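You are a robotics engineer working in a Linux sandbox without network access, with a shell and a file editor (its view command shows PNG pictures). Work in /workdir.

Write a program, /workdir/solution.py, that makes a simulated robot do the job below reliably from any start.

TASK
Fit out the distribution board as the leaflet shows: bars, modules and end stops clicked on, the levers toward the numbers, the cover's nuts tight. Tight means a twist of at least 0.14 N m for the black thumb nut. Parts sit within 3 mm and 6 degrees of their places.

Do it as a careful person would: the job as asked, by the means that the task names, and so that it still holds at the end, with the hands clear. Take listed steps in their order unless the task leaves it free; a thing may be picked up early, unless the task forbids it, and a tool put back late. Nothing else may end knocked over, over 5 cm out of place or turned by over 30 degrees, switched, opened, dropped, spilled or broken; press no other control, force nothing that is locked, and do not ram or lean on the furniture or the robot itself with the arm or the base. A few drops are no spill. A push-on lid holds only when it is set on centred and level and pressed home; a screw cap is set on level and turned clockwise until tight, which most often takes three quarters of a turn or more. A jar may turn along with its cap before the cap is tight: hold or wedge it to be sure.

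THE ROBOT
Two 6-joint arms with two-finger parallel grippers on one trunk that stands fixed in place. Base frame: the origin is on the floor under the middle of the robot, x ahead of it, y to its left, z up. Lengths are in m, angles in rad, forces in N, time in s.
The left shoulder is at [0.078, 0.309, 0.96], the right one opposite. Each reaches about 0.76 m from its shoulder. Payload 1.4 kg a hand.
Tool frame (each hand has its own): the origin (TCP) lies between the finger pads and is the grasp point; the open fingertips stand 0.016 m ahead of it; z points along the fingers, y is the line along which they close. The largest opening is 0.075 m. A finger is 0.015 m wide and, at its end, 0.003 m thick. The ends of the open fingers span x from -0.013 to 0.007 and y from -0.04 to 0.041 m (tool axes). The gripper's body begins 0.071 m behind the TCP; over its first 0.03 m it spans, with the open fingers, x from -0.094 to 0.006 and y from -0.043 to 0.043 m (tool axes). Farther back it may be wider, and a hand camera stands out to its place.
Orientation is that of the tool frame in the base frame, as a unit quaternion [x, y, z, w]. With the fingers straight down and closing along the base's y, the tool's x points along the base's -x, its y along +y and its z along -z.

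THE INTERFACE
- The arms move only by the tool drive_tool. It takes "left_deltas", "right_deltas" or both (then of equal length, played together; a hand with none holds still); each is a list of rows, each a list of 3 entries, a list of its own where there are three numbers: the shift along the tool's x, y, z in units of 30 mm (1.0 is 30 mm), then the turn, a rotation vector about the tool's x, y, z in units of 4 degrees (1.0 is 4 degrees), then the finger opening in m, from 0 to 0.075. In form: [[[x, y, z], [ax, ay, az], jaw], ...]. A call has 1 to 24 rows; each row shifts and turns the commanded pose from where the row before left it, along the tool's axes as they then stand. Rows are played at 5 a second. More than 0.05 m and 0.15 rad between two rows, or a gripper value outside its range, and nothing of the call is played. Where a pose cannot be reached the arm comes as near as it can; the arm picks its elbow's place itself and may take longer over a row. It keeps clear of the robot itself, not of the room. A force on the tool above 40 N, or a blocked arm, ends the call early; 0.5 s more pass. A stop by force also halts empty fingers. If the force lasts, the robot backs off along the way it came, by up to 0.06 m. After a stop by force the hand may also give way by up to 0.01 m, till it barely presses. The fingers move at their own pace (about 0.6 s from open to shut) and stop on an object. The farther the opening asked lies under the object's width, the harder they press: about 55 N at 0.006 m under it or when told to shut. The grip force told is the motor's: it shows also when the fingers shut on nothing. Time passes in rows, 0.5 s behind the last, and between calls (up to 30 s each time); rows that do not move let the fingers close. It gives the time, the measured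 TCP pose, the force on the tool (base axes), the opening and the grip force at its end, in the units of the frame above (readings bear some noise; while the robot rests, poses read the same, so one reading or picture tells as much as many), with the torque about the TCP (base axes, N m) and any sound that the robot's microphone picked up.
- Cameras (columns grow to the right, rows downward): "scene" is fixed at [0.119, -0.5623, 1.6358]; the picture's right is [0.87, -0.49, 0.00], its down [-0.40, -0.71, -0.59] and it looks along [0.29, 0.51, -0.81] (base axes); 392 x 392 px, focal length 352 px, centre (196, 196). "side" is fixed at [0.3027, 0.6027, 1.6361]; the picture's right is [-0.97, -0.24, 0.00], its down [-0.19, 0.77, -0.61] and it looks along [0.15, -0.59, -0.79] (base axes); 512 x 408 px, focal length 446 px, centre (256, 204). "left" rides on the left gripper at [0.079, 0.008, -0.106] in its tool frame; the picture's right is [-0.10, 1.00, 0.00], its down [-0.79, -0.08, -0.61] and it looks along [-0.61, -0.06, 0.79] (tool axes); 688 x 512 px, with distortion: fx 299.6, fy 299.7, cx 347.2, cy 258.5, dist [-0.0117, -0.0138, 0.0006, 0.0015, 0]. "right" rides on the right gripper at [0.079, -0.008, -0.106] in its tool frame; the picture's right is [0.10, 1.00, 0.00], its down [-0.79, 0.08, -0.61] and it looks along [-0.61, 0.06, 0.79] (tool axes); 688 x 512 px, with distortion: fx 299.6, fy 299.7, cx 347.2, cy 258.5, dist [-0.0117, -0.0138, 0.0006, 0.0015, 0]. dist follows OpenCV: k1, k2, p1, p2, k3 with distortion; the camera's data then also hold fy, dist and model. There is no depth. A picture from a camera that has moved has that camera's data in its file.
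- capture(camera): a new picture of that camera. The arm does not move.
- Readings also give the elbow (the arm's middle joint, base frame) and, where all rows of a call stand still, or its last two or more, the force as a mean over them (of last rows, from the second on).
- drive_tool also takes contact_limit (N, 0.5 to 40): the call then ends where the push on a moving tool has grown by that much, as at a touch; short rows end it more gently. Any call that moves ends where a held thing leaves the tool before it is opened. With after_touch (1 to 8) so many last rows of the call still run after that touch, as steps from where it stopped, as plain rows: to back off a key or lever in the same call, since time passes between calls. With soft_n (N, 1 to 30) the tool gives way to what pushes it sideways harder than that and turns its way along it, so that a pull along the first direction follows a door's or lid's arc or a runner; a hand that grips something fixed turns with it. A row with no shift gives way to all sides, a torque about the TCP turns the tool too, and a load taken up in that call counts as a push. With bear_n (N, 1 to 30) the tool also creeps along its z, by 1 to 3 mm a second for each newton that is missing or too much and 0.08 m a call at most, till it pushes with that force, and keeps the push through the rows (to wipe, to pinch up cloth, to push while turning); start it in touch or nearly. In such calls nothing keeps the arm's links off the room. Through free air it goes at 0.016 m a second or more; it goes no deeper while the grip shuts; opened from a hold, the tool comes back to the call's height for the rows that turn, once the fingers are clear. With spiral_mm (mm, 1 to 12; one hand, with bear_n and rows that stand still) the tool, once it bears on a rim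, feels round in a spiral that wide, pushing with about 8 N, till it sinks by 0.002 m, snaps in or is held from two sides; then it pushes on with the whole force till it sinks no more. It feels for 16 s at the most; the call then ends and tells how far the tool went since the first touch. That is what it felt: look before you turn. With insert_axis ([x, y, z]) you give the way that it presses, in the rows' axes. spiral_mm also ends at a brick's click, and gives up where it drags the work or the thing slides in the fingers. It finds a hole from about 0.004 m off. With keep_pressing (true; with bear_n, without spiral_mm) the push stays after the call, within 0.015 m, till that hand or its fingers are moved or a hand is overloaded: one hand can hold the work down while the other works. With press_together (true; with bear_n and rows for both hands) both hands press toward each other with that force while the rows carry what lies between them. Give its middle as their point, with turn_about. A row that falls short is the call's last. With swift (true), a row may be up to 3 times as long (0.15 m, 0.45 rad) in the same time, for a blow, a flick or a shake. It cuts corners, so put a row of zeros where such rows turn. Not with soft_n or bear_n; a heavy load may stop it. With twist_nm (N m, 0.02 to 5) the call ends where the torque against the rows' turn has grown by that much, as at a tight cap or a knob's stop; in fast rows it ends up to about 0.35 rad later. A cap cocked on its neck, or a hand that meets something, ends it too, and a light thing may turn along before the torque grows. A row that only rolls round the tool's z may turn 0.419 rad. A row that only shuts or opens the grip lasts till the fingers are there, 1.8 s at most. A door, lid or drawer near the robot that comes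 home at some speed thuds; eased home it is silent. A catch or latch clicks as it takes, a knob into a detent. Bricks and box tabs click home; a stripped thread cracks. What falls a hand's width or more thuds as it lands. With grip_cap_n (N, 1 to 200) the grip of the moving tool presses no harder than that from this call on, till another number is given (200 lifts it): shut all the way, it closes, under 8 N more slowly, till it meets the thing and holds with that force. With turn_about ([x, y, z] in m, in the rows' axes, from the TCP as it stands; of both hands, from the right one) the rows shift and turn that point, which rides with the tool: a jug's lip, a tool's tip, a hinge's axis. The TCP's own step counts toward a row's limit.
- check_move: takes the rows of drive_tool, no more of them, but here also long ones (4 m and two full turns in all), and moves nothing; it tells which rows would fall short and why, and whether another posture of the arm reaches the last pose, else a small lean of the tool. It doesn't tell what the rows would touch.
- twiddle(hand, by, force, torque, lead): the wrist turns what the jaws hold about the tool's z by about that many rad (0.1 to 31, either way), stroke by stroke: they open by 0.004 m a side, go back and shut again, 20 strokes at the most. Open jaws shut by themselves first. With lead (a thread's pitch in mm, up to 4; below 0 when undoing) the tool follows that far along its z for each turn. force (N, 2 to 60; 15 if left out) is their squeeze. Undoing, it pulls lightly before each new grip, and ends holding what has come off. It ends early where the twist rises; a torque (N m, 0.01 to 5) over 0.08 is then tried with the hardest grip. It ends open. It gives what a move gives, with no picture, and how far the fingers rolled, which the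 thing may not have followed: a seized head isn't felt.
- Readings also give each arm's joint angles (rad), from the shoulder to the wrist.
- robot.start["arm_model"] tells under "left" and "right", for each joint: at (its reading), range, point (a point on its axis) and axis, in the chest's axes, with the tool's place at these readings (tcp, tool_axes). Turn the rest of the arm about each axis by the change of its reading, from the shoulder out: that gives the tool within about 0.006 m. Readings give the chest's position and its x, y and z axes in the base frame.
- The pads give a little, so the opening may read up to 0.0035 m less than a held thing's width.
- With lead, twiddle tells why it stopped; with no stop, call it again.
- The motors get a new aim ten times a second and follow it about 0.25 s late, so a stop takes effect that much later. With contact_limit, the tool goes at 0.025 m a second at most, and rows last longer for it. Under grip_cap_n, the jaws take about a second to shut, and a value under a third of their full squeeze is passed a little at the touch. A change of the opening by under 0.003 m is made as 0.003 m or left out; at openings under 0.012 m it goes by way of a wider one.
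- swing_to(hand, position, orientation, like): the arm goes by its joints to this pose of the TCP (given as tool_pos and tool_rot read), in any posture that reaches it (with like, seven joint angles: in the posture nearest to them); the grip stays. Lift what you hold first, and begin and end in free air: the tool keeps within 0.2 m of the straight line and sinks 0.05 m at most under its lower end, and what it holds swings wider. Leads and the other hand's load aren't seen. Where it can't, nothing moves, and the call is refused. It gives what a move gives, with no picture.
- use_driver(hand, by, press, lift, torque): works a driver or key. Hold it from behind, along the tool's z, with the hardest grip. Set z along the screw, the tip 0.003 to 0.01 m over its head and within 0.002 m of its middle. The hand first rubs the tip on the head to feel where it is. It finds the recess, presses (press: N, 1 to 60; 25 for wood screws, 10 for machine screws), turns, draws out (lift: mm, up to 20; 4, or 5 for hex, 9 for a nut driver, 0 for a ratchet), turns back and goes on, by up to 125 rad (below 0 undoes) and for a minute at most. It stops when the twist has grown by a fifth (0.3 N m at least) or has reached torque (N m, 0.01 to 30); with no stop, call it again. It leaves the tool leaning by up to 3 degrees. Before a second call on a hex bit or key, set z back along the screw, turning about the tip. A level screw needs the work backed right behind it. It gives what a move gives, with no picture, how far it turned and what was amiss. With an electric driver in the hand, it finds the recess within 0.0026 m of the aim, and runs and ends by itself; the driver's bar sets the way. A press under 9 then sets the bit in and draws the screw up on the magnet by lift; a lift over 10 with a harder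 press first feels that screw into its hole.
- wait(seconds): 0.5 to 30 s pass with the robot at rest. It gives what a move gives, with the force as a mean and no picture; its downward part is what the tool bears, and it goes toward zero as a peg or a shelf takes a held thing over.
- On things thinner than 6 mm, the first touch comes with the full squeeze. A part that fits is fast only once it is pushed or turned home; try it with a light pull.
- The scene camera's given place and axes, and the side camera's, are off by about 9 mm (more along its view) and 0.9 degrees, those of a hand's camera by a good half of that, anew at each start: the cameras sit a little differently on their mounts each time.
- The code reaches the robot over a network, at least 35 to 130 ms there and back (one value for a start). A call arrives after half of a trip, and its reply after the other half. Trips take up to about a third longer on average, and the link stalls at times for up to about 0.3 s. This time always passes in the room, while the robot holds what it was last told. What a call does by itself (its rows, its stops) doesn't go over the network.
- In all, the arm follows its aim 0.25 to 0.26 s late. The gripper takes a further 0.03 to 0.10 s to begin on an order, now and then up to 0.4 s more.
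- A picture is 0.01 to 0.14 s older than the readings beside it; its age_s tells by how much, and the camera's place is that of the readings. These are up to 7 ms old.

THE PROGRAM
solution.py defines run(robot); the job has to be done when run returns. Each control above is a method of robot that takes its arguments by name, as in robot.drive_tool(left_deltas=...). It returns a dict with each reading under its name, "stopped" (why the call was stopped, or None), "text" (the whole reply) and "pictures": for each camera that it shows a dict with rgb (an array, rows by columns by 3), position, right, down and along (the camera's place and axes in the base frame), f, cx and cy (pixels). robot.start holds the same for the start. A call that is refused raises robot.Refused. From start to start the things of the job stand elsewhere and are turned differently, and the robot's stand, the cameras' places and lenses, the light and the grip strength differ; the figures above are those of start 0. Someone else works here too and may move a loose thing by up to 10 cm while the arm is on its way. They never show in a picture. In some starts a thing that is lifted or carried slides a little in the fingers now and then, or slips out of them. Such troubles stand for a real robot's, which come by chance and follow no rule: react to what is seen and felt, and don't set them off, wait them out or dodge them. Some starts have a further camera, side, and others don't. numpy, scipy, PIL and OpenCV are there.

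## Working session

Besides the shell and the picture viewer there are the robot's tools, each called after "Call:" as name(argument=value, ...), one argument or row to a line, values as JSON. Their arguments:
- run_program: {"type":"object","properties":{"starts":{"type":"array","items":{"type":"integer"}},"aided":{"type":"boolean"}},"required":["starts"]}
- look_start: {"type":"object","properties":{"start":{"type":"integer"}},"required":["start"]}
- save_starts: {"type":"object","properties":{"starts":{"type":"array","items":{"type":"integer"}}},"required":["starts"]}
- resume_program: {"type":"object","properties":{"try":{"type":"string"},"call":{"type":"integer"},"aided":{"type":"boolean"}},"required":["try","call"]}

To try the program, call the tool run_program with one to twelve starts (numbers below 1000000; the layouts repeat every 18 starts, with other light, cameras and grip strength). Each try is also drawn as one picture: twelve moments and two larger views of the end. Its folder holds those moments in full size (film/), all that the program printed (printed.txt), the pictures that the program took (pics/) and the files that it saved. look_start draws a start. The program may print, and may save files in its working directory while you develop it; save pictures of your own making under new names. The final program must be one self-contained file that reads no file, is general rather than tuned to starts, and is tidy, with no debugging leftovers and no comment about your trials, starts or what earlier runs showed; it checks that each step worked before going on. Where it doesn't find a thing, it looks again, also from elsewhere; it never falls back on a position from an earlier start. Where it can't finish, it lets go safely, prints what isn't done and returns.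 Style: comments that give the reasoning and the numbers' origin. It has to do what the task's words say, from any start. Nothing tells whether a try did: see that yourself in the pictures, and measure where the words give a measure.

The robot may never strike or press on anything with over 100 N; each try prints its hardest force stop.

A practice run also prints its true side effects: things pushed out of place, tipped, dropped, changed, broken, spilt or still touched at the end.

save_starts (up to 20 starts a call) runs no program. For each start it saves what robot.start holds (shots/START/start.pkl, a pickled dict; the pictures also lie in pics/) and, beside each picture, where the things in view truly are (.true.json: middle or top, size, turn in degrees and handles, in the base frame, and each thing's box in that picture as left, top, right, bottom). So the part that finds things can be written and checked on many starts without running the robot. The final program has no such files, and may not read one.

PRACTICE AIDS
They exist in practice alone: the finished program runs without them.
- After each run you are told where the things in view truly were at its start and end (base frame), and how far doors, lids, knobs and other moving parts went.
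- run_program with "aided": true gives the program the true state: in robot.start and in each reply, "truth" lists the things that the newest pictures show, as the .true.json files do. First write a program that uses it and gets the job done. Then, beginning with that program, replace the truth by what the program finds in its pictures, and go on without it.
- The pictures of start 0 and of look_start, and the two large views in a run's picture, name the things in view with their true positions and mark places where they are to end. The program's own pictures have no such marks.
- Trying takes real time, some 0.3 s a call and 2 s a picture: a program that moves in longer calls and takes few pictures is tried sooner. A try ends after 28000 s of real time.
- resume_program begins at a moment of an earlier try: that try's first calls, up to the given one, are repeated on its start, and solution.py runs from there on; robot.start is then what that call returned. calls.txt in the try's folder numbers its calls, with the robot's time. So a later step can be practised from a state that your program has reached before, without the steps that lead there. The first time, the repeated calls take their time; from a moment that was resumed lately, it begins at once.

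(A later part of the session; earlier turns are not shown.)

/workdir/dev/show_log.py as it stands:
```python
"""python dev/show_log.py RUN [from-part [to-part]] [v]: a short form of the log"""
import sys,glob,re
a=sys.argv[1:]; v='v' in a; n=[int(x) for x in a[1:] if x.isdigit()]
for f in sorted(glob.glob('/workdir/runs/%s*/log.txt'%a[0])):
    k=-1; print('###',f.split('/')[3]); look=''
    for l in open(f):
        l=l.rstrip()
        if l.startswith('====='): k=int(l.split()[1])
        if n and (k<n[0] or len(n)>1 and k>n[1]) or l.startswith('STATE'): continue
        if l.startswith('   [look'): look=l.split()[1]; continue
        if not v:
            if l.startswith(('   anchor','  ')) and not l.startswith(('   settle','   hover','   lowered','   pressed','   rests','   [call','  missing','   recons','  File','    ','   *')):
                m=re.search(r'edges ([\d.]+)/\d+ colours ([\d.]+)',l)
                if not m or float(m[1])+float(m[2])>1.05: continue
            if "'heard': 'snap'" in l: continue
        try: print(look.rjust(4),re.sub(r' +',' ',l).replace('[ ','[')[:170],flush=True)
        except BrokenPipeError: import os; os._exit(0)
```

```bash
cd /workdir; for s in 0 3 5 7; do python dev/show_log.py 032_start$s 17 | head -36; done
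```

```text
### 032_start0
     ===== 17 cover
     PLAN cover piR32/6~25 fiR20/6 0.8 t=30 call 29 cpu 39
  33  settle 3 [-0.303 -1.956 0.225] miss 2.0 room 0.66 [12. 6. -0.1]
  39 PLAN cover fiR22/6 0.2 t=72 call 39 cpu 40
  44  hover off [0.2 0.2 19.4] turn [-0.1 0.1 -0.1] F [1.7 0.5 -1.2] w 7.7
  44  lowered off [-0.5 0.2 -0.2] turn [-0.1 0.1 -0.1] F [-4.1 -3.9 1.8] w 7.7
  44  pressed off [-0.6 0.6 0. ] turn [-0.1 0.1 -0.1] F [7.1 3.3 1.3] w 7.7 False
  52  rests [-0.435 0.092 0.153] [-0.088 -0.325 -0.152]
  52 ===== 18 thumb nut
  52 PLAN thumb nut piL30/22 fiL30/22 1.1 t=90 call 52 cpu 44
  62 PLAN thumb nut fiL32/22 1.1 t=108 call 62 cpu 45
  64  settle 3 [-0.842 0.056 1.144] miss 0.9 room 1.02 [0.1 -0.4 1.2]
  69  settle 4 [-1.051 0.995 0.636] miss 1.5 room 1.09 [-3.8 0.8 -3. ]
  69  hover off [-1.1 1. 11.6] turn [-0.2 -0.4 -0.1] F [-3.8 0.8 -3. ] w 20.4
  69  lowered off [-1.4 0.4 10. ] turn [-0.1 -0.1 -0.1] F [-5. 1.7 7.5] w 20.4
  69  hover off [0.2 0.1 11.7] turn [-0.2 -0.3 -0.1] F [-3.6 1.3 0.7] w 20.4
  69  lowered off [5.8 -3.8 7.6] turn [-0.8 -1.6 -0.1] F [1.7 -1.4 4.1] w 20.4
  69  settle 4 [0.822 -0.319 1.114] miss 0.9 room 1.09 [6.9 -3.9 0.5]
  69  hover off [0.9 -0.7 12.1] turn [-0.1 -0.2 -0.1] F [6.9 -3.9 0.5] w 20.4
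  69  lowered off [1.2 -1.7 11.1] turn [-0.3 -0.5 -0.1] F [2.5 -0.5 7.4] w 20.4
  87  settle 4 [0.696 0.001 0.832] miss 0.7 room 1.09 [3.7 -2.1 1. ]
  87  hover off [1. 0.4 11.8] turn [-0.1 -0.2 0. ] F [3.7 -2.1 1. ] w 20.4
  87  lowered off [2.6 -1.4 10.9] turn [-0.3 -0.8 -0. ] F [1. -1.2 9. ] w 20.4
  87  settle 4 [0.986 -0.387 0.827] miss 1.1 room 1.09 [2.4 -1.6 1. ]
  87  hover off [0.4 -0.5 11.8] turn [-0. -0.2 -0.1] F [2.4 -1.6 1. ] w 20.4
  87  lowered off [2.2 -1.7 10.9] turn [-0.3 -0.9 -0.1] F [1.3 -0.4 8.5] w 20.4
  87  settle 4 [-1.409 1.056 0.092] miss 1.8 room 1.09 [-4.7 1.7 2.4]
  87  hover off [-0.9 0.7 11.1] turn [0. 0. 0.1] F [-4.7 1.7 2.4] w 20.4
  87  lowered off [-1.1 -0.2 10. ] turn [0. -0. -0.1] F [-2. 0.6 8.6] w 20.4
 106  hover off [-0.6 0.5 11. ] turn [-0. 0. -0.1] F [-2.5 0.5 0.7] w 20.4
 106  lowered off [-1.1 0. 9.6] turn [0.1 0.1 -0.1] F [-1.3 -0.1 8.5] w 20.4
 106  settle 4 [-0.254 0.872 -0.1 ] miss 0.9 room 1.09 [-4.8 0.4 -0.1]
 106  hover off [-0.6 0.2 10.9] turn [-0.1 0. -0. ] F [-4.8 0.4 -0.1] w 20.4
 106  lowered off [-1.4 -0.3 9.5] turn [-0. 0.1 -0.2] F [-1. -0.6 8.5] w 20.4
 106  settle 4 [-1.41 -0.132 -0.293] miss 1.4 room 1.09 [-6.3 2.3 1. ]
### 032_start3
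     ===== 17 cover
     PLAN cover piR32/6~-25 fiR20/6 1.4 t=29 call 29 cpu 35
  38 PLAN cover fiR21/6 0.4 t=69 call 38 cpu 37
  40  settle 3 [-3.111 -3.053 -4.504] miss 4.6 room 0.34 [3.6 0.1 0. ]
  45  settle 4 [0.557 -2.864 -0.255] miss 2.9 room 0.34 [-9.3 -0.3 -4.8]
  45  hover off [0.5 -2.9 19.7] turn [-0.9 0.3 -0.2] F [-9.3 -0.3 -4.8] w 7.6
  45  lowered off [0.6 1.3 -1.4] turn [-0.2 0.2 -0. ] F [0.7 -1.3 5.3] w 7.6
  45  pressed off [-0.1 1.8 -1.2] turn [-0.2 0.4 0. ] F [-3.1 -1.4 0.5] w 7.6 False
  54  rests [0.672 0.218 0.434] [-0.436 0.052 -0.247]
  54 ===== 18 thumb nut
  54 PLAN thumb nut piL30/22 fiL30/22 1.1 t=90 call 54 cpu 39
  63 PLAN thumb nut fiL30/22 0.9 t=103 call 63 cpu 40
  67  settle 4 [1.108 0.061 0.466] miss 1.1 room 0.92 [-2.4 1.1 -1.2]
  67  hover off [1.1 0. 11.5] turn [0.1 0. 0. ] F [-2.4 1.1 -1.2] w 20.5
  67  lowered off [6. -2.9 9.2] turn [-0.7 -1.3 0. ] F [1.4 -1.3 3.8] w 20.5
  67  settle 4 [1.262 -0.153 0.696] miss 1.3 room 0.93 [2.6 -1.2 0.1]
  67  hover off [1. 0. 11.7] turn [0. -0.1 0.1] F [2.6 -1.2 0.1] w 20.5
  67  lowered off [6.2 -2.7 6.6] turn [-0.8 -1.4 0. ] F [4.7 -2.8 4.5] w 20.5
  67  settle 4 [-2.894 1.83 -0.356] miss 3.4 room 0.92 [-2.4 2.3 -1.9]
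  67  hover off [-2.8 1.4 10.6] turn [0.5 0.8 -0. ] F [-2.4 2.3 -1.9] w 20.5
  67  lowered off [-2.3 1.3 6.6] turn [0.2 0.5 0.2] F [5.5 -2.9 5.7] w 20.5
  86  hover off [0.2 0.6 12.2] turn [-0.1 -0.3 0. ] F [7.2 -3.5 2.1] w 20.5
  86  lowered off [-1.3 1.6 8.5] turn [0.1 0.2 0.1] F [0.3 -0.2 6.9] w 20.5
  86  settle 4 [0.581 0.238 -0.015] miss 0.6 room 0.90 [-11.7 7. -1.3]
  86  hover off [-0. 0.1 11. ] turn [0. 0. 0.1] F [-11.7 7. -1.3] w 20.5
  86  lowered off [5.1 -3.8 8.1] turn [-0.9 -1.5 0. ] F [3.2 -1.7 3.5] w 20.5
  86  settle 4 [-0.515 -0.752 0.095] miss 0.9 room 0.90 [-2. 1.1 1.3]
  86  hover off [0. -1.1 11.1] turn [0. -0.1 -0. ] F [-2. 1.1 1.3] w 20.5
  86  lowered off [6.4 -2.3 6.2] turn [-0.7 -1.3 0.1] F [-3.4 2.1 4.1] w 20.5
 104  settle 4 [-0.714 -0.038 0.027] miss 0.7 room 0.90 [1.6 -1. -1.6]
 104  hover off [-0.9 0.7 11. ] turn [0.3 0.4 -0.1] F [1.6 -1. -1.6] w 20.5
 104  lowered off [-1.3 0. 9. ] turn [0.1 0. -0. ] F [9.1 -4.8 7.1] w 20.5
 104  hover off [-0.3 -0.5 12.2] turn [0.1 -0. -0. ] F [-8. 3.2 -1.5] w 20.5
 104  lowered off [6.2 -3.9 5.9] turn [-0.7 -1.3 -0. ] F [3.5 -1.1 4.3] w 20.5
 104  hover off [1.2 0.2 11.7] turn [0. -0.2 -0.1] F [-1.5 1.7 0.1] w 20.5
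### 032_start5
     ===== 17 cover
     PLAN cover piR32/6~25 fiR20/6 0.8 t=28 call 29 cpu 36
  38 PLAN cover fiR22/6 0.2 t=68 call 38 cpu 37
  40  settle 3 [2.463 0.761 1.46 ] miss 2.6 room 0.59 [-1.5 0.2 -4.2]
  45  hover off [-0.4 -0.1 20.6] turn [-0.1 -0. -0. ] F [-3.4 -2.6 -2.8] w 7.7
  45  lowered off [0.1 0.3 -0.4] turn [0.1 0. 0.1] F [2.9 0.8 5.3] w 7.7
  45  pressed off [0.1 0.7 -0.1] turn [0.1 -0. 0. ] F [-0.8 0.3 1. ] w 7.7 False
  54  rests [-0.056 0.348 0.349] [-0.11 -0.11 0.041]
  54 ===== 18 thumb nut
  54 PLAN thumb nut piL10/22 fiL10/22 0.4 t=87 call 54 cpu 40
  65 PLAN thumb nut fiL10/22 0.3 t=103 call 65 cpu 41
  67  settle 3 [2.412 -1.838 3.031] miss 3.2 room 0.53 [-7.2 3.8 -2.3]
  72  settle 4 [0.735 -0.748 1.549] miss 1.1 room 0.60 [6.9 -3.8 3.3]
  72  hover off [0.7 -0.8 12.5] turn [-0.3 -0.6 0. ] F [6.9 -3.8 3.3] w 20.6
  72  lowered off [0.7 -0.5 10.7] turn [-0.3 -0.4 0. ] F [-4.4 2.1 7.6] w 20.6
  72  hover off [0.1 -0.1 11.8] turn [-0.2 -0.4 0. ] F [3.5 -1.2 2.9] w 20.6
  72  lowered off [0.2 0.8 9.2] turn [0. -0.3 0.1] F [3.9 -1.2 7.1] w 20.6
  72  hover off [0.5 -0.3 11.6] turn [-0.1 -0.3 -0. ] F [-8.5 3.9 1. ] w 20.6
  72  lowered off [0.4 0.1 9.9] turn [0.1 -0.2 0. ] F [0.1 -0.1 7.5] w 20.6
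  86  settle 4 [1.535 -0.939 1.349] miss 1.8 room 0.60 [5.4 -1.5 2.4]
  86  hover off [1.8 -0.5 12.3] turn [0. -0.2 -0.2] F [5.4 -1.5 2.4] w 20.6
  86  lowered off [2.2 -0.2 10.9] turn [-0.2 -0.4 0. ] F [8.2 -4. 10.2] w 20.6
  86  hover off [-0.1 0.2 11.4] turn [-0.1 -0.1 -0. ] F [2.3 -1.1 0.5] w 20.6
  86  lowered off [-0.7 1.2 7.1] turn [0.2 -0. 0. ] F [3.6 -2. 7.8] w 20.6
  86  hover off [0.3 0.1 11.5] turn [0. -0.2 0. ] F [-7.5 4.6 -1.2] w 20.6
  86  lowered off [2.9 -1.3 11. ] turn [-0.2 -0.6 0.1] F [6.6 -2.9 9.3] w 20.6
 103  hover off [-0.1 0.2 11. ] turn [0.1 -0.1 -0.2] F [2.5 -1.7 0.4] w 20.6
 103  lowered off [-0.6 1.8 7.1] turn [0.4 0. 0.1] F [6.2 -3.3 8. ] w 20.6
 103  settle 4 [1.281 0.235 1.094] miss 1.3 room 0.60 [1.2 0.7 0.9]
 103  hover off [0.9 -0.5 12.1] turn [-0. -0.4 0.1] F [1.2 0.7 0.9] w 20.6
 103  lowered off [1.7 -0.3 10.3] turn [-0.1 -0.4 0.2] F [8.6 -3.8 9.7] w 20.6
 103  settle 4 [0.409 -0.589 1.06 ] miss 0.8 room 0.59 [1.7 -1.7 2.9]
 103  hover off [1.2 -0.3 12.1] turn [-0.1 -0.5 0. ] F [1.7 -1.7 2.9] w 20.6
 103  lowered off [1.5 -0.1 10.5] turn [-0.1 -0.5 0.1] F [-1.5 0.9 6.7] w 20.6
 121  hover off [-0.8 0.7 10.6] turn [0.2 -0.1 -0.1] F [-3.6 2.5 -0.5] w 20.6
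### 032_start7
     ===== 17 cover
     PLAN cover piR32/6~25 fiR20/6 0.8 t=29 call 29 cpu 41
  33 cover: the fingers do not get round the cover
  33 PLAN cover piR32/6~25 fiR20/6 1.0 t=69 call 35 cpu 42
  43 PLAN cover fiR21/6 0.2 t=76 call 43 cpu 43
  48  settle 4 [-2.679 -0.696 -2.662] miss 2.9 room 0.81 [-1.8 -1.8 -3. ]
  48  hover off [2.7 0.7 17.3] turn [0.2 -0.5 -0. ] F [-1.8 -1.8 -3. ] w 7.6
  48  lowered off [-0.4 -1.6 -0.7] turn [-0.1 -0.2 -0. ] F [3.1 1.7 5.7] w 7.6
  48  pressed off [-0.5 -1.1 -0.4] turn [-0.1 -0.2 -0. ] F [-6. -2.7 0. ] w 7.6 False
  57  rests [-0.503 -0.974 0.581] [-0.215 0.027 0.01 ]
  57 ===== 18 thumb nut
  57 PLAN thumb nut piL10/22 fiL10/22 0.6 t=95 call 57 cpu 46
  66 PLAN thumb nut fiL10/22 0.2 t=109 call 66 cpu 47
  68  settle 3 [1.952 -0.518 2.652] miss 2.2 room 0.52 [3. -0.9 -0.4]
  73  settle 4 [-2.702 1.093 1.401] miss 2.9 room 0.58 [-10.7 5.8 -1.3]
  73  hover off [-2.7 1.1 12.4] turn [0. -0.1 0.1] F [-10.7 5.8 -1.3] w 20.7
  73  lowered off [-0.6 0.3 9.9] turn [-0.1 -0.3 0. ] F [5.1 -1.7 6.8] w 20.7
  73  settle 4 [0.663 0.086 1.111] miss 0.7 room 0.59 [2.9 -1.5 0.8]
  73  hover off [0.4 0.3 12.1] turn [-0.3 -0.5 0. ] F [2.9 -1.5 0.8] w 20.7
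  73  lowered off [0.4 0.3 10.6] turn [-0.2 -0.4 0. ] F [-1.7 1.3 4.7] w 20.7
  73  settle 4 [-0.702 1.108 0.811] miss 1.3 room 0.58 [-4.1 2.4 -0.9]
  73  hover off [-0.7 0.7 11.8] turn [0.1 -0.1 0.2] F [-4.1 2.4 -0.9] w 20.7
  73  lowered off [0.5 -0.9 10.8] turn [-0.2 -0.4 0.1] F [4.9 -1.5 8.7] w 20.7
  92  hover off [0.5 0.9 11. ] turn [0. -0.3 -0. ] F [1.9 -1.7 2.9] w 20.7
  92  lowered off [0.3 1.3 9.6] turn [0. -0. 0.] F [-4.8 2.1 5.7] w 20.7
  92  hover off [-0.5 0. 12.4] turn [-0.1 0. 0. ] F [0.9 -1.2 -0.2] w 20.7
  92  lowered off [-0.3 -0.7 9.8] turn [0. -0.1 -0. ] F [7.3 -3.5 10. ] w 20.7
  92  hover off [0.7 -0.5 11.3] turn [-0.1 -0.2 -0. ] F [-8. 3.2 0.3] w 20.7
  92  lowered off [1.2 -0.6 10. ] turn [-0.1 -0.3 0. ] F [-6.5 2.9 6.1] w 20.7
 106  settle 4 [-1.209 0.716 0.689] miss 1.4 room 0.59 [3.5 -1.8 0.5]
 106  hover off [-1.4 1.4 11.7] turn [0. 0.1 0. ] F [3.5 -1.8 0.5] w 20.7
 106  lowered off [-0.5 1.1 8.9] turn [0. 0.1 0. ] F [1. -0.9 6. ] w 20.7
 106  settle 4 [0.849 -0.65 0.696] miss 1.1 room 0.58 [5. -2.8 3.5]
 106  hover off [0.5 -1.3 11.7] turn [-0.2 -0.3 -0. ] F [5. -2.8 3.5] w 20.7
 106  lowered off [0.7 -1. 10.4] turn [-0.2 -0.3 -0. ] F [4.8 -2.3 9.7] w 20.7
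```

```bash
cd /workdir; ls; wc -l src/*.py dev/*.py; cat solution.py | head -120
```

```text
backup
dev
lst.py
lst2.py
pics
runs
shots
solution.py
src
start0
tmp
up.py
   109 src/a_geom.py
   144 src/b_solids.py
   114 src/c_models.py
   306 src/d_vision.py
    91 src/e_kinematics.py
   113 src/f_calibration.py
   238 src/g_arm.py
   176 src/h_things.py
   278 src/i_scene.py
    65 src/j_routes.py
    55 src/k_grasps.py
   322 src/l_plan.py
     9 src/m_seats.py
   247 src/n_actions.py
   140 src/o_job.py
    52 dev/arm0.py
    28 dev/base0.py
     8 dev/build.py
   155 dev/dv.py
    34 dev/kin.py
    29 dev/kin0.py
    24 dev/looks.py
    27 dev/replay.py
    18 dev/show.py
    17 dev/show_log.py
    21 dev/survey_prog.py
    88 dev/xp.py
  2908 total
import sys; sys.path.insert(0,'/workdir/dev'); import build; lib=build.load(); globals().update({k:v for k,v in vars(lib).items() if not k.startswith('__')})
lib.DEBUG=1
def tighten(scene,arm,thing,seat):
    centre=seat[:3,3]; start=arm.tool(); w=arm.holding
    ok=lambda a: arm.calibration.motors(arm.side,twisted(start,np.r_[0,0,0,0,0,a*DEG],centre))[1]>0.06
    lo=next(a for a in range(0,-100,-5) if not ok(a-5) or a<=-60); hi=next(a for a in range(0,100,5) if not ok(a+5) or a>=60)
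    print('   * range',lo,hi,'tilt %.0f'%(math.acos(-start[2,2])/DEG),where(arm,seat))
    arm.held=None; angle=0; total=0; dz=0
    at=lambda a,dz=0: arm.motors(twisted(start,np.r_[0,0,dz,0,0,a*DEG],centre))
    def tq(): 
        return (arm.torque+np.cross(arm.tool()[:3,3]-centre,arm.force))[2]
    for stroke in range(9):
        r=None
        for a in np.linspace(angle,lo,3)[1:]:
            n=max(1,int(abs(a-angle)/5)); r=arm.follow([at(x,dz) for x in np.linspace(angle,a,n+1)[1:]],free=False); total+=angle-a; angle=a
            print('   * turned %d torque %.2f'%(total,tq()),'z %.1f'%((arm.tool()@arm.grip)[2,3]/MM-seat[2,3]/MM),arm.force,'trail',((arm.command-arm.q)*1e3).round(),'w %.1f'%(arm.width/MM),r.get(arm.name+'_grip_force'))
        stop=tq()>0.22
        arm.set_jaw(w+8*MM)
        v=look(scene,arm); thing.flat=False; f=fit(v,[thing],scene.others(thing),TABLE,thing.middle(),spread((.3,.3,3),1)); thing.T=f.move@thing.T; print('   * nut at',(inv(seat)@thing.T)[:3,3]/MM,'%.2f'%f.score)
        if stop or stroke==8: break
        dz=min(0,thing.T[2,3]-(start@arm.grip)[2,3])
        arm.follow([at(x,dz) for x in np.linspace(angle,hi,int((hi-angle)/7)+1)[1:]]); angle=hi
        arm.set_jaw(w-10*MM,grip_cap_n=20); print('   * shut %.1f'%(arm.width/MM))
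    arm.set_jaw(w+8*MM,grip_cap_n=200)
lib.tighten=tighten
@logged
def run(robot): dev_run(robot,first=17,last=19,per_part=120)
```

```bash
cd /workdir; cat src/n_actions.py
```

```text
# ---------------------------------------------------------------------------
# Taking, moving and setting down
# ---------------------------------------------------------------------------
HOME = np.array([-0.5, 0.1, 1.68, 1.35, 1.58, -0.3])  # beside the table, out of the other arm's way
SQUEEZE = 10 * MM  # the jaws are told so much under a thing's width; from 6 mm on that gives the full grip


def look(scene, arm):
    """A new picture, which corrects the arm's calibration and tells how its load sits."""
    view = scene.view(arm)
    found = scene.anchor(view)
    if DEBUG: print('   anchor %.2f/%d' % (found.score, found.count), found.twist[:3] / MM, found.twist[3:] / DEG)
    if arm.held:
        scene.locate_held(view)
    if DEBUG: debug_picture(scene, view)
    return view


def obstacles_for(scene, arm):
    return scene.others(arm.held) + arm.other.bodies()


def travel(scene, arm, T):
    if arm.adrift:
        arm.regain_track()
    arm.follow(route(arm, T, obstacles_for(scene, arm)))


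def hover(scene, arm, T):
    """Go to where the hand is just clear above the pose T, and look."""
    go_home(scene, arm.other)
    travel(scene, arm, above(arm, T, obstacles_for(scene, arm)))
    return look(scene, arm)


def go_home(scene, arm):
    if norm(arm.q - HOME) > 0.15:
        travel(scene, arm, scene.calibration.tool(arm.side, HOME))


def rise(scene, arm):
    """Go straight up until hand and load are clear."""
    arm.follow(arm.line(above(arm, arm.tool(), obstacles_for(scene, arm)), 8 * MM))


def descend(arm, T, careful=False):
    """Come straight down to a pose, after moving over it."""
    over = raised(arm, T, max(0.0, apply(arm.tool(), PAD)[2] - apply(T, PAD)[2]))
    if careful:
        arm.settle(over, 0.8 * MM, tries=3)
    arm.follow(arm.line(over, 8 * MM) * (not careful) + arm.line(T, 8 * MM, over), free=False)


def differ(A, B, shift, turn):
    """Whether two poses are more than so many mm or degrees apart."""
    way = twist_between(A, B)
    return norm(way[:3]) > shift * MM or norm(way[3:]) > turn * DEG


def find_again(scene, view, thing):
    """Measure a thing from close by. Gives whether it is still near enough to where the plan had it."""
    before = thing.T
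    if scene.locate(view, thing) < 0.9 and scene.locate(view, thing, 10, 15) < 1.1:
        scene.things.remove(thing)
        raise Trouble("the %s is not where it was" % thing.kind.name)
    return not differ(before, thing.T, 6, 7)


def grip(arm, thing, step):
    """Shut the jaws. Gives whether they hold something of the right width; the pads give by up to 3.5 mm."""
    arm.set_jaw(max(0.0, step.width - SQUEEZE))
    if DEBUG: print('   closed %.1f on %.1f' % (arm.width / MM, step.width / MM), 'miss', (inv(thing.T @ step.grasp @ leaning(step.lean)) @ arm.tool())[:3, 3] / MM)
    if not -4 * MM < arm.width - step.width < 3 * MM:
        arm.set_jaw(step.width + step.room)
        return False
    # The flat jaws have turned the thing square to them and pushed it to their middle.
    held = inv(arm.tool()) @ thing.T
    across, pads = held[:3, :3] @ step.grasp[:3, 1], apply(held @ step.grasp, PAD)
    turn = unit(cross(across, Y)) * math.acos(min(1.0, across[1]))
    arm.held, arm.grip = thing, twisted(held, np.concatenate([-pads[1] * Y, turn]), pads)
    arm.first_grip, arm.grip_doubt, arm.most_shown = arm.grip, 2.5 if step.lean else 0.8 if thing.flat else 1.5, 0.0
    arm.holding, arm.closed, thing.flat = step.width, arm.width, False
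    return True


def let_go(arm, room):
    arm.held = None
    arm.set_jaw(arm.holding + room)


def pick(scene, thing, step, *_):
    arm, grasp = step.arm, step.grasp @ leaning(step.lean)
    arm.jaw = min(step.width + step.room, WIDE_OPEN)
    if not find_again(scene, hover(scene, arm, thing.T @ grasp), thing):
        return
    descend(arm, thing.T @ grasp, step.room < JAW_ROOM)
    scene.locate(look(scene, arm), thing, 1.5, 2)
    # For a flat thing the fingertips are let rest on the table, so that they get all of its height.
    T = thing.T @ grasp
    low = height_of(hand_at(arm.side, T, arm.jaw)) < 2.5 * MM
    if arm.settle(T, 1.2 * MM, tries=3, height=0.7) > 3.5 * MM:
        raise Trouble("the fingers do not get round the %s" % thing.kind.name)
    if low:
        arm.follow([arm.motors(shifted(T, -1.5 * MM * Z))], free=False)
    if not grip(arm, thing, step):
        raise Trouble("the jaws have missed the %s" % thing.kind.name)
    rise(scene, arm)
    look(scene, arm)


def set_down(scene, thing, step, *_):
    arm = step.arm
    hover(scene, arm, step.T @ inv(arm.grip))
    descend(arm, shifted(step.T, -2.5 * MM * Z) @ inv(arm.grip))
    let_go(arm, step.room)
    thing.T, thing.flat = step.T, True
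    rise(scene, arm)
    find_again(scene, look(scene, arm), thing)


def hand_over(scene, thing, offer, take, *_):
    giver, taker = offer.arm, take.arm
    go_home(scene, taker)
    travel(scene, giver, offer.T @ offer.grasp)
    look(scene, giver)
    if differ(inv(offer.grasp), giver.grip, 4, 6):
        return
    taker.jaw = min(take.width + take.room, WIDE_OPEN)
    travel(scene, taker, thing.T @ take.grasp @ pose(-0.04 * Z))
    # The two arms' calibrations may disagree by some millimetres, so the taker goes by its own pictures.
    for back, doubt in ((0.018, 4.0), (0.0, 1.5)):
        if scene.locate(look(scene, taker), thing, doubt, 0.6 * doubt) < 0.8 and back:
            raise Trouble("the %s hand does not see the %s" % (taker.name, thing.kind.name))
        T = thing.T @ take.grasp
        start = T @ pose(apply(inv(T), taker.tool()[:3, 3])[2] * Z)
        taker.follow(taker.line(start, 8 * MM) + taker.line(T @ pose(-back * Z), 8 * MM, start))
    taker.settle(T, 1.2 * MM, tries=3, height=1.0)
    taken = grip(taker, thing, take)
    leaver = giver if taken else taker
    if taken:
        let_go(giver, offer.room)
    leaver.follow(leaver.line(leaver.tool() @ pose(-0.04 * Z), 10 * MM))
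    go_home(scene, leaver)
    if not taken:
        raise Trouble("the %s hand has missed the %s" % (taker.name, thing.kind.name))
    look(scene, taker)


def drag(scene, thing, step, *_):
    """Draw a thing along with a fingertip pressed on it: rubber holds better on the thing than that does on wood."""
    arm, shift = step.arm, step.T[:3, 3] - thing.T[:3, 3]
    arm.jaw = 0.0
    if not find_again(scene, hover(scene, arm, thing.T @ step.grasp), thing):
        return
    T = thing.T @ step.grasp
    descend(arm, T, True)
    force, tip = 6 * (0.4 * unit(shift) - Z), 16 * MM * Z
    path = arm.line(shifted(T, 1.1 * shift), 6 * MM, T)  # the thing lags by about a tenth
    commands = arm.lead([arm.q] * 2 + path + path[-1:] * 2)
    play({arm: [q + share * arm.push(q, force, tip) for q, share in zip(commands, [0.5] + [1] * (len(path) + 1) + [0.5, 0])]})
    thing.T = step.T
    rise(scene, arm)
    view = look(scene, arm)
    scene.locate(view, thing, 10, 15)
    find_again(scene, view, thing)


# ---------------------------------------------------------------------------
# Fitting
# ---------------------------------------------------------------------------
# How far over its seat a part first meets its counterpart (mm), how far aside it comes down past its neighbour (mm),
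# how hard it is pressed (N), and whether it clicks. The clips take at about 14 N.
Fitting = namedtuple("Fitting", "depth aside force clicks")


def fitting_of(thing):
    if thing.kind.name.endswith(" bar"):
        return Fitting(5.5, 0.0, 22, True)
    return {ENTRY: Fitting(21.5, 0.0, 8, False), BUSBAR: Fitting(7.4, 0.0, 25, True), COVER: Fitting(17, 0.0, 8, False),
            NUT: Fitting(8, 0.0, 0, False), STOP: Fitting(5, 2.5, 22, True)}.get(thing.shape, Fitting(5, 4.0, 22, True))


def press(arm, force, point):
    """Push with what is in the hand and ease off again. Gives whether something clicked."""
    shares, more = (0.2, 0.4, 0.6, 0.8, 1, 1, 1, 0.6, 0.3, 0.1), arm.push(arm.q, force, point)
    arm.heard = ""
    arm.lag.fade(len(shares), 0)
    play({arm: [arm.q + share * more for share in shares]})
    return bool(arm.heard)


def fit_in(scene, thing, step, *_):
    arm, seat, how = step.arm, step.T, fitting_of(thing)
    # Modules are set on from left to right, so their free side is the right; the end stops' is the outer one.
    outward = thing.shape is STOP and apply(inv(scene.base.T), seat[:3, 3])[1] > 0
    aside = how.aside * MM * scene.base.T[:3, 1] * (1 if outward else -1)

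    def tool_at(offset, height):
        return shifted(seat, offset + height * MM * Z) @ inv(arm.grip)

    def miss():
        return (thing.T[:3, 3] - seat[:3, 3]) / MM

    hover(scene, arm, tool_at(aside, 0))
    if differ(inv(step.grasp), arm.grip, 2.5, 4):
        return
    descend(arm, tool_at(aside, how.depth + 5), True)
    for attempt in range(12):
        if attempt % (2 if how.clicks else 3) == 0:
            look(scene, arm)
            if differ(inv(step.grasp), arm.grip, 4, 8):
                rise(scene, arm)
                return
        # What the pictures say may be off by some tenths of a millimetre: each new try aims a little farther out.
        aim, foot = 0.3 * MM * math.sqrt(attempt) * rz(2.4 * attempt) @ X, arm.grip[:3, 3]
        over = tool_at(aim + aside / 4, how.depth + 3)
        if arm.settle(over, (0.9 if how.clicks else 0.6) * MM, foot, 4) > 5 * MM:
            raise Trouble("something is in the way of the %s" % thing.kind.name)
        if DEBUG: print('   hover', where(arm, seat))
        arm.follow(arm.line(tool_at(aim, -2), 4 * MM, over), free=False)
        if DEBUG: print('   lowered', where(arm, seat))
        if how.clicks or miss()[2] < 0.5 * how.depth:
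            # A module is leant on its neighbour meanwhile, which keeps it in its place on the rail.
            clicked = how.force and press(arm, -how.force * Z - 2.5 * unit(aside) * (how.aside > 3), foot)
            if DEBUG: print('   pressed', where(arm, seat), clicked)
            if clicked or not how.clicks:
                break
        arm.follow(arm.line(over, 6 * MM))
    else:
        raise Trouble("the %s does not go in" % thing.kind.name)
    if thing.shape is NUT:
        tighten(scene, arm, thing, seat)
    let_go(arm, TIGHT_ROOM)
    thing.T = seat
    rise(scene, arm)
    scene.locate(look(scene, arm), thing, 1.5, 1.5)
    if DEBUG: print('   rests', (inv(seat) @ thing.T)[:3, 3] / MM, rotvec((inv(seat) @ thing.T)[:3, :3]) / DEG)
    thing.T, thing.fitted = seat, True


def tighten(scene, arm, thing, seat):
    raise NotImplementedError


ACTIONS = {"pick": pick, "set down": set_down, "offer": hand_over, "drag": drag, "fit": fit_in}
```

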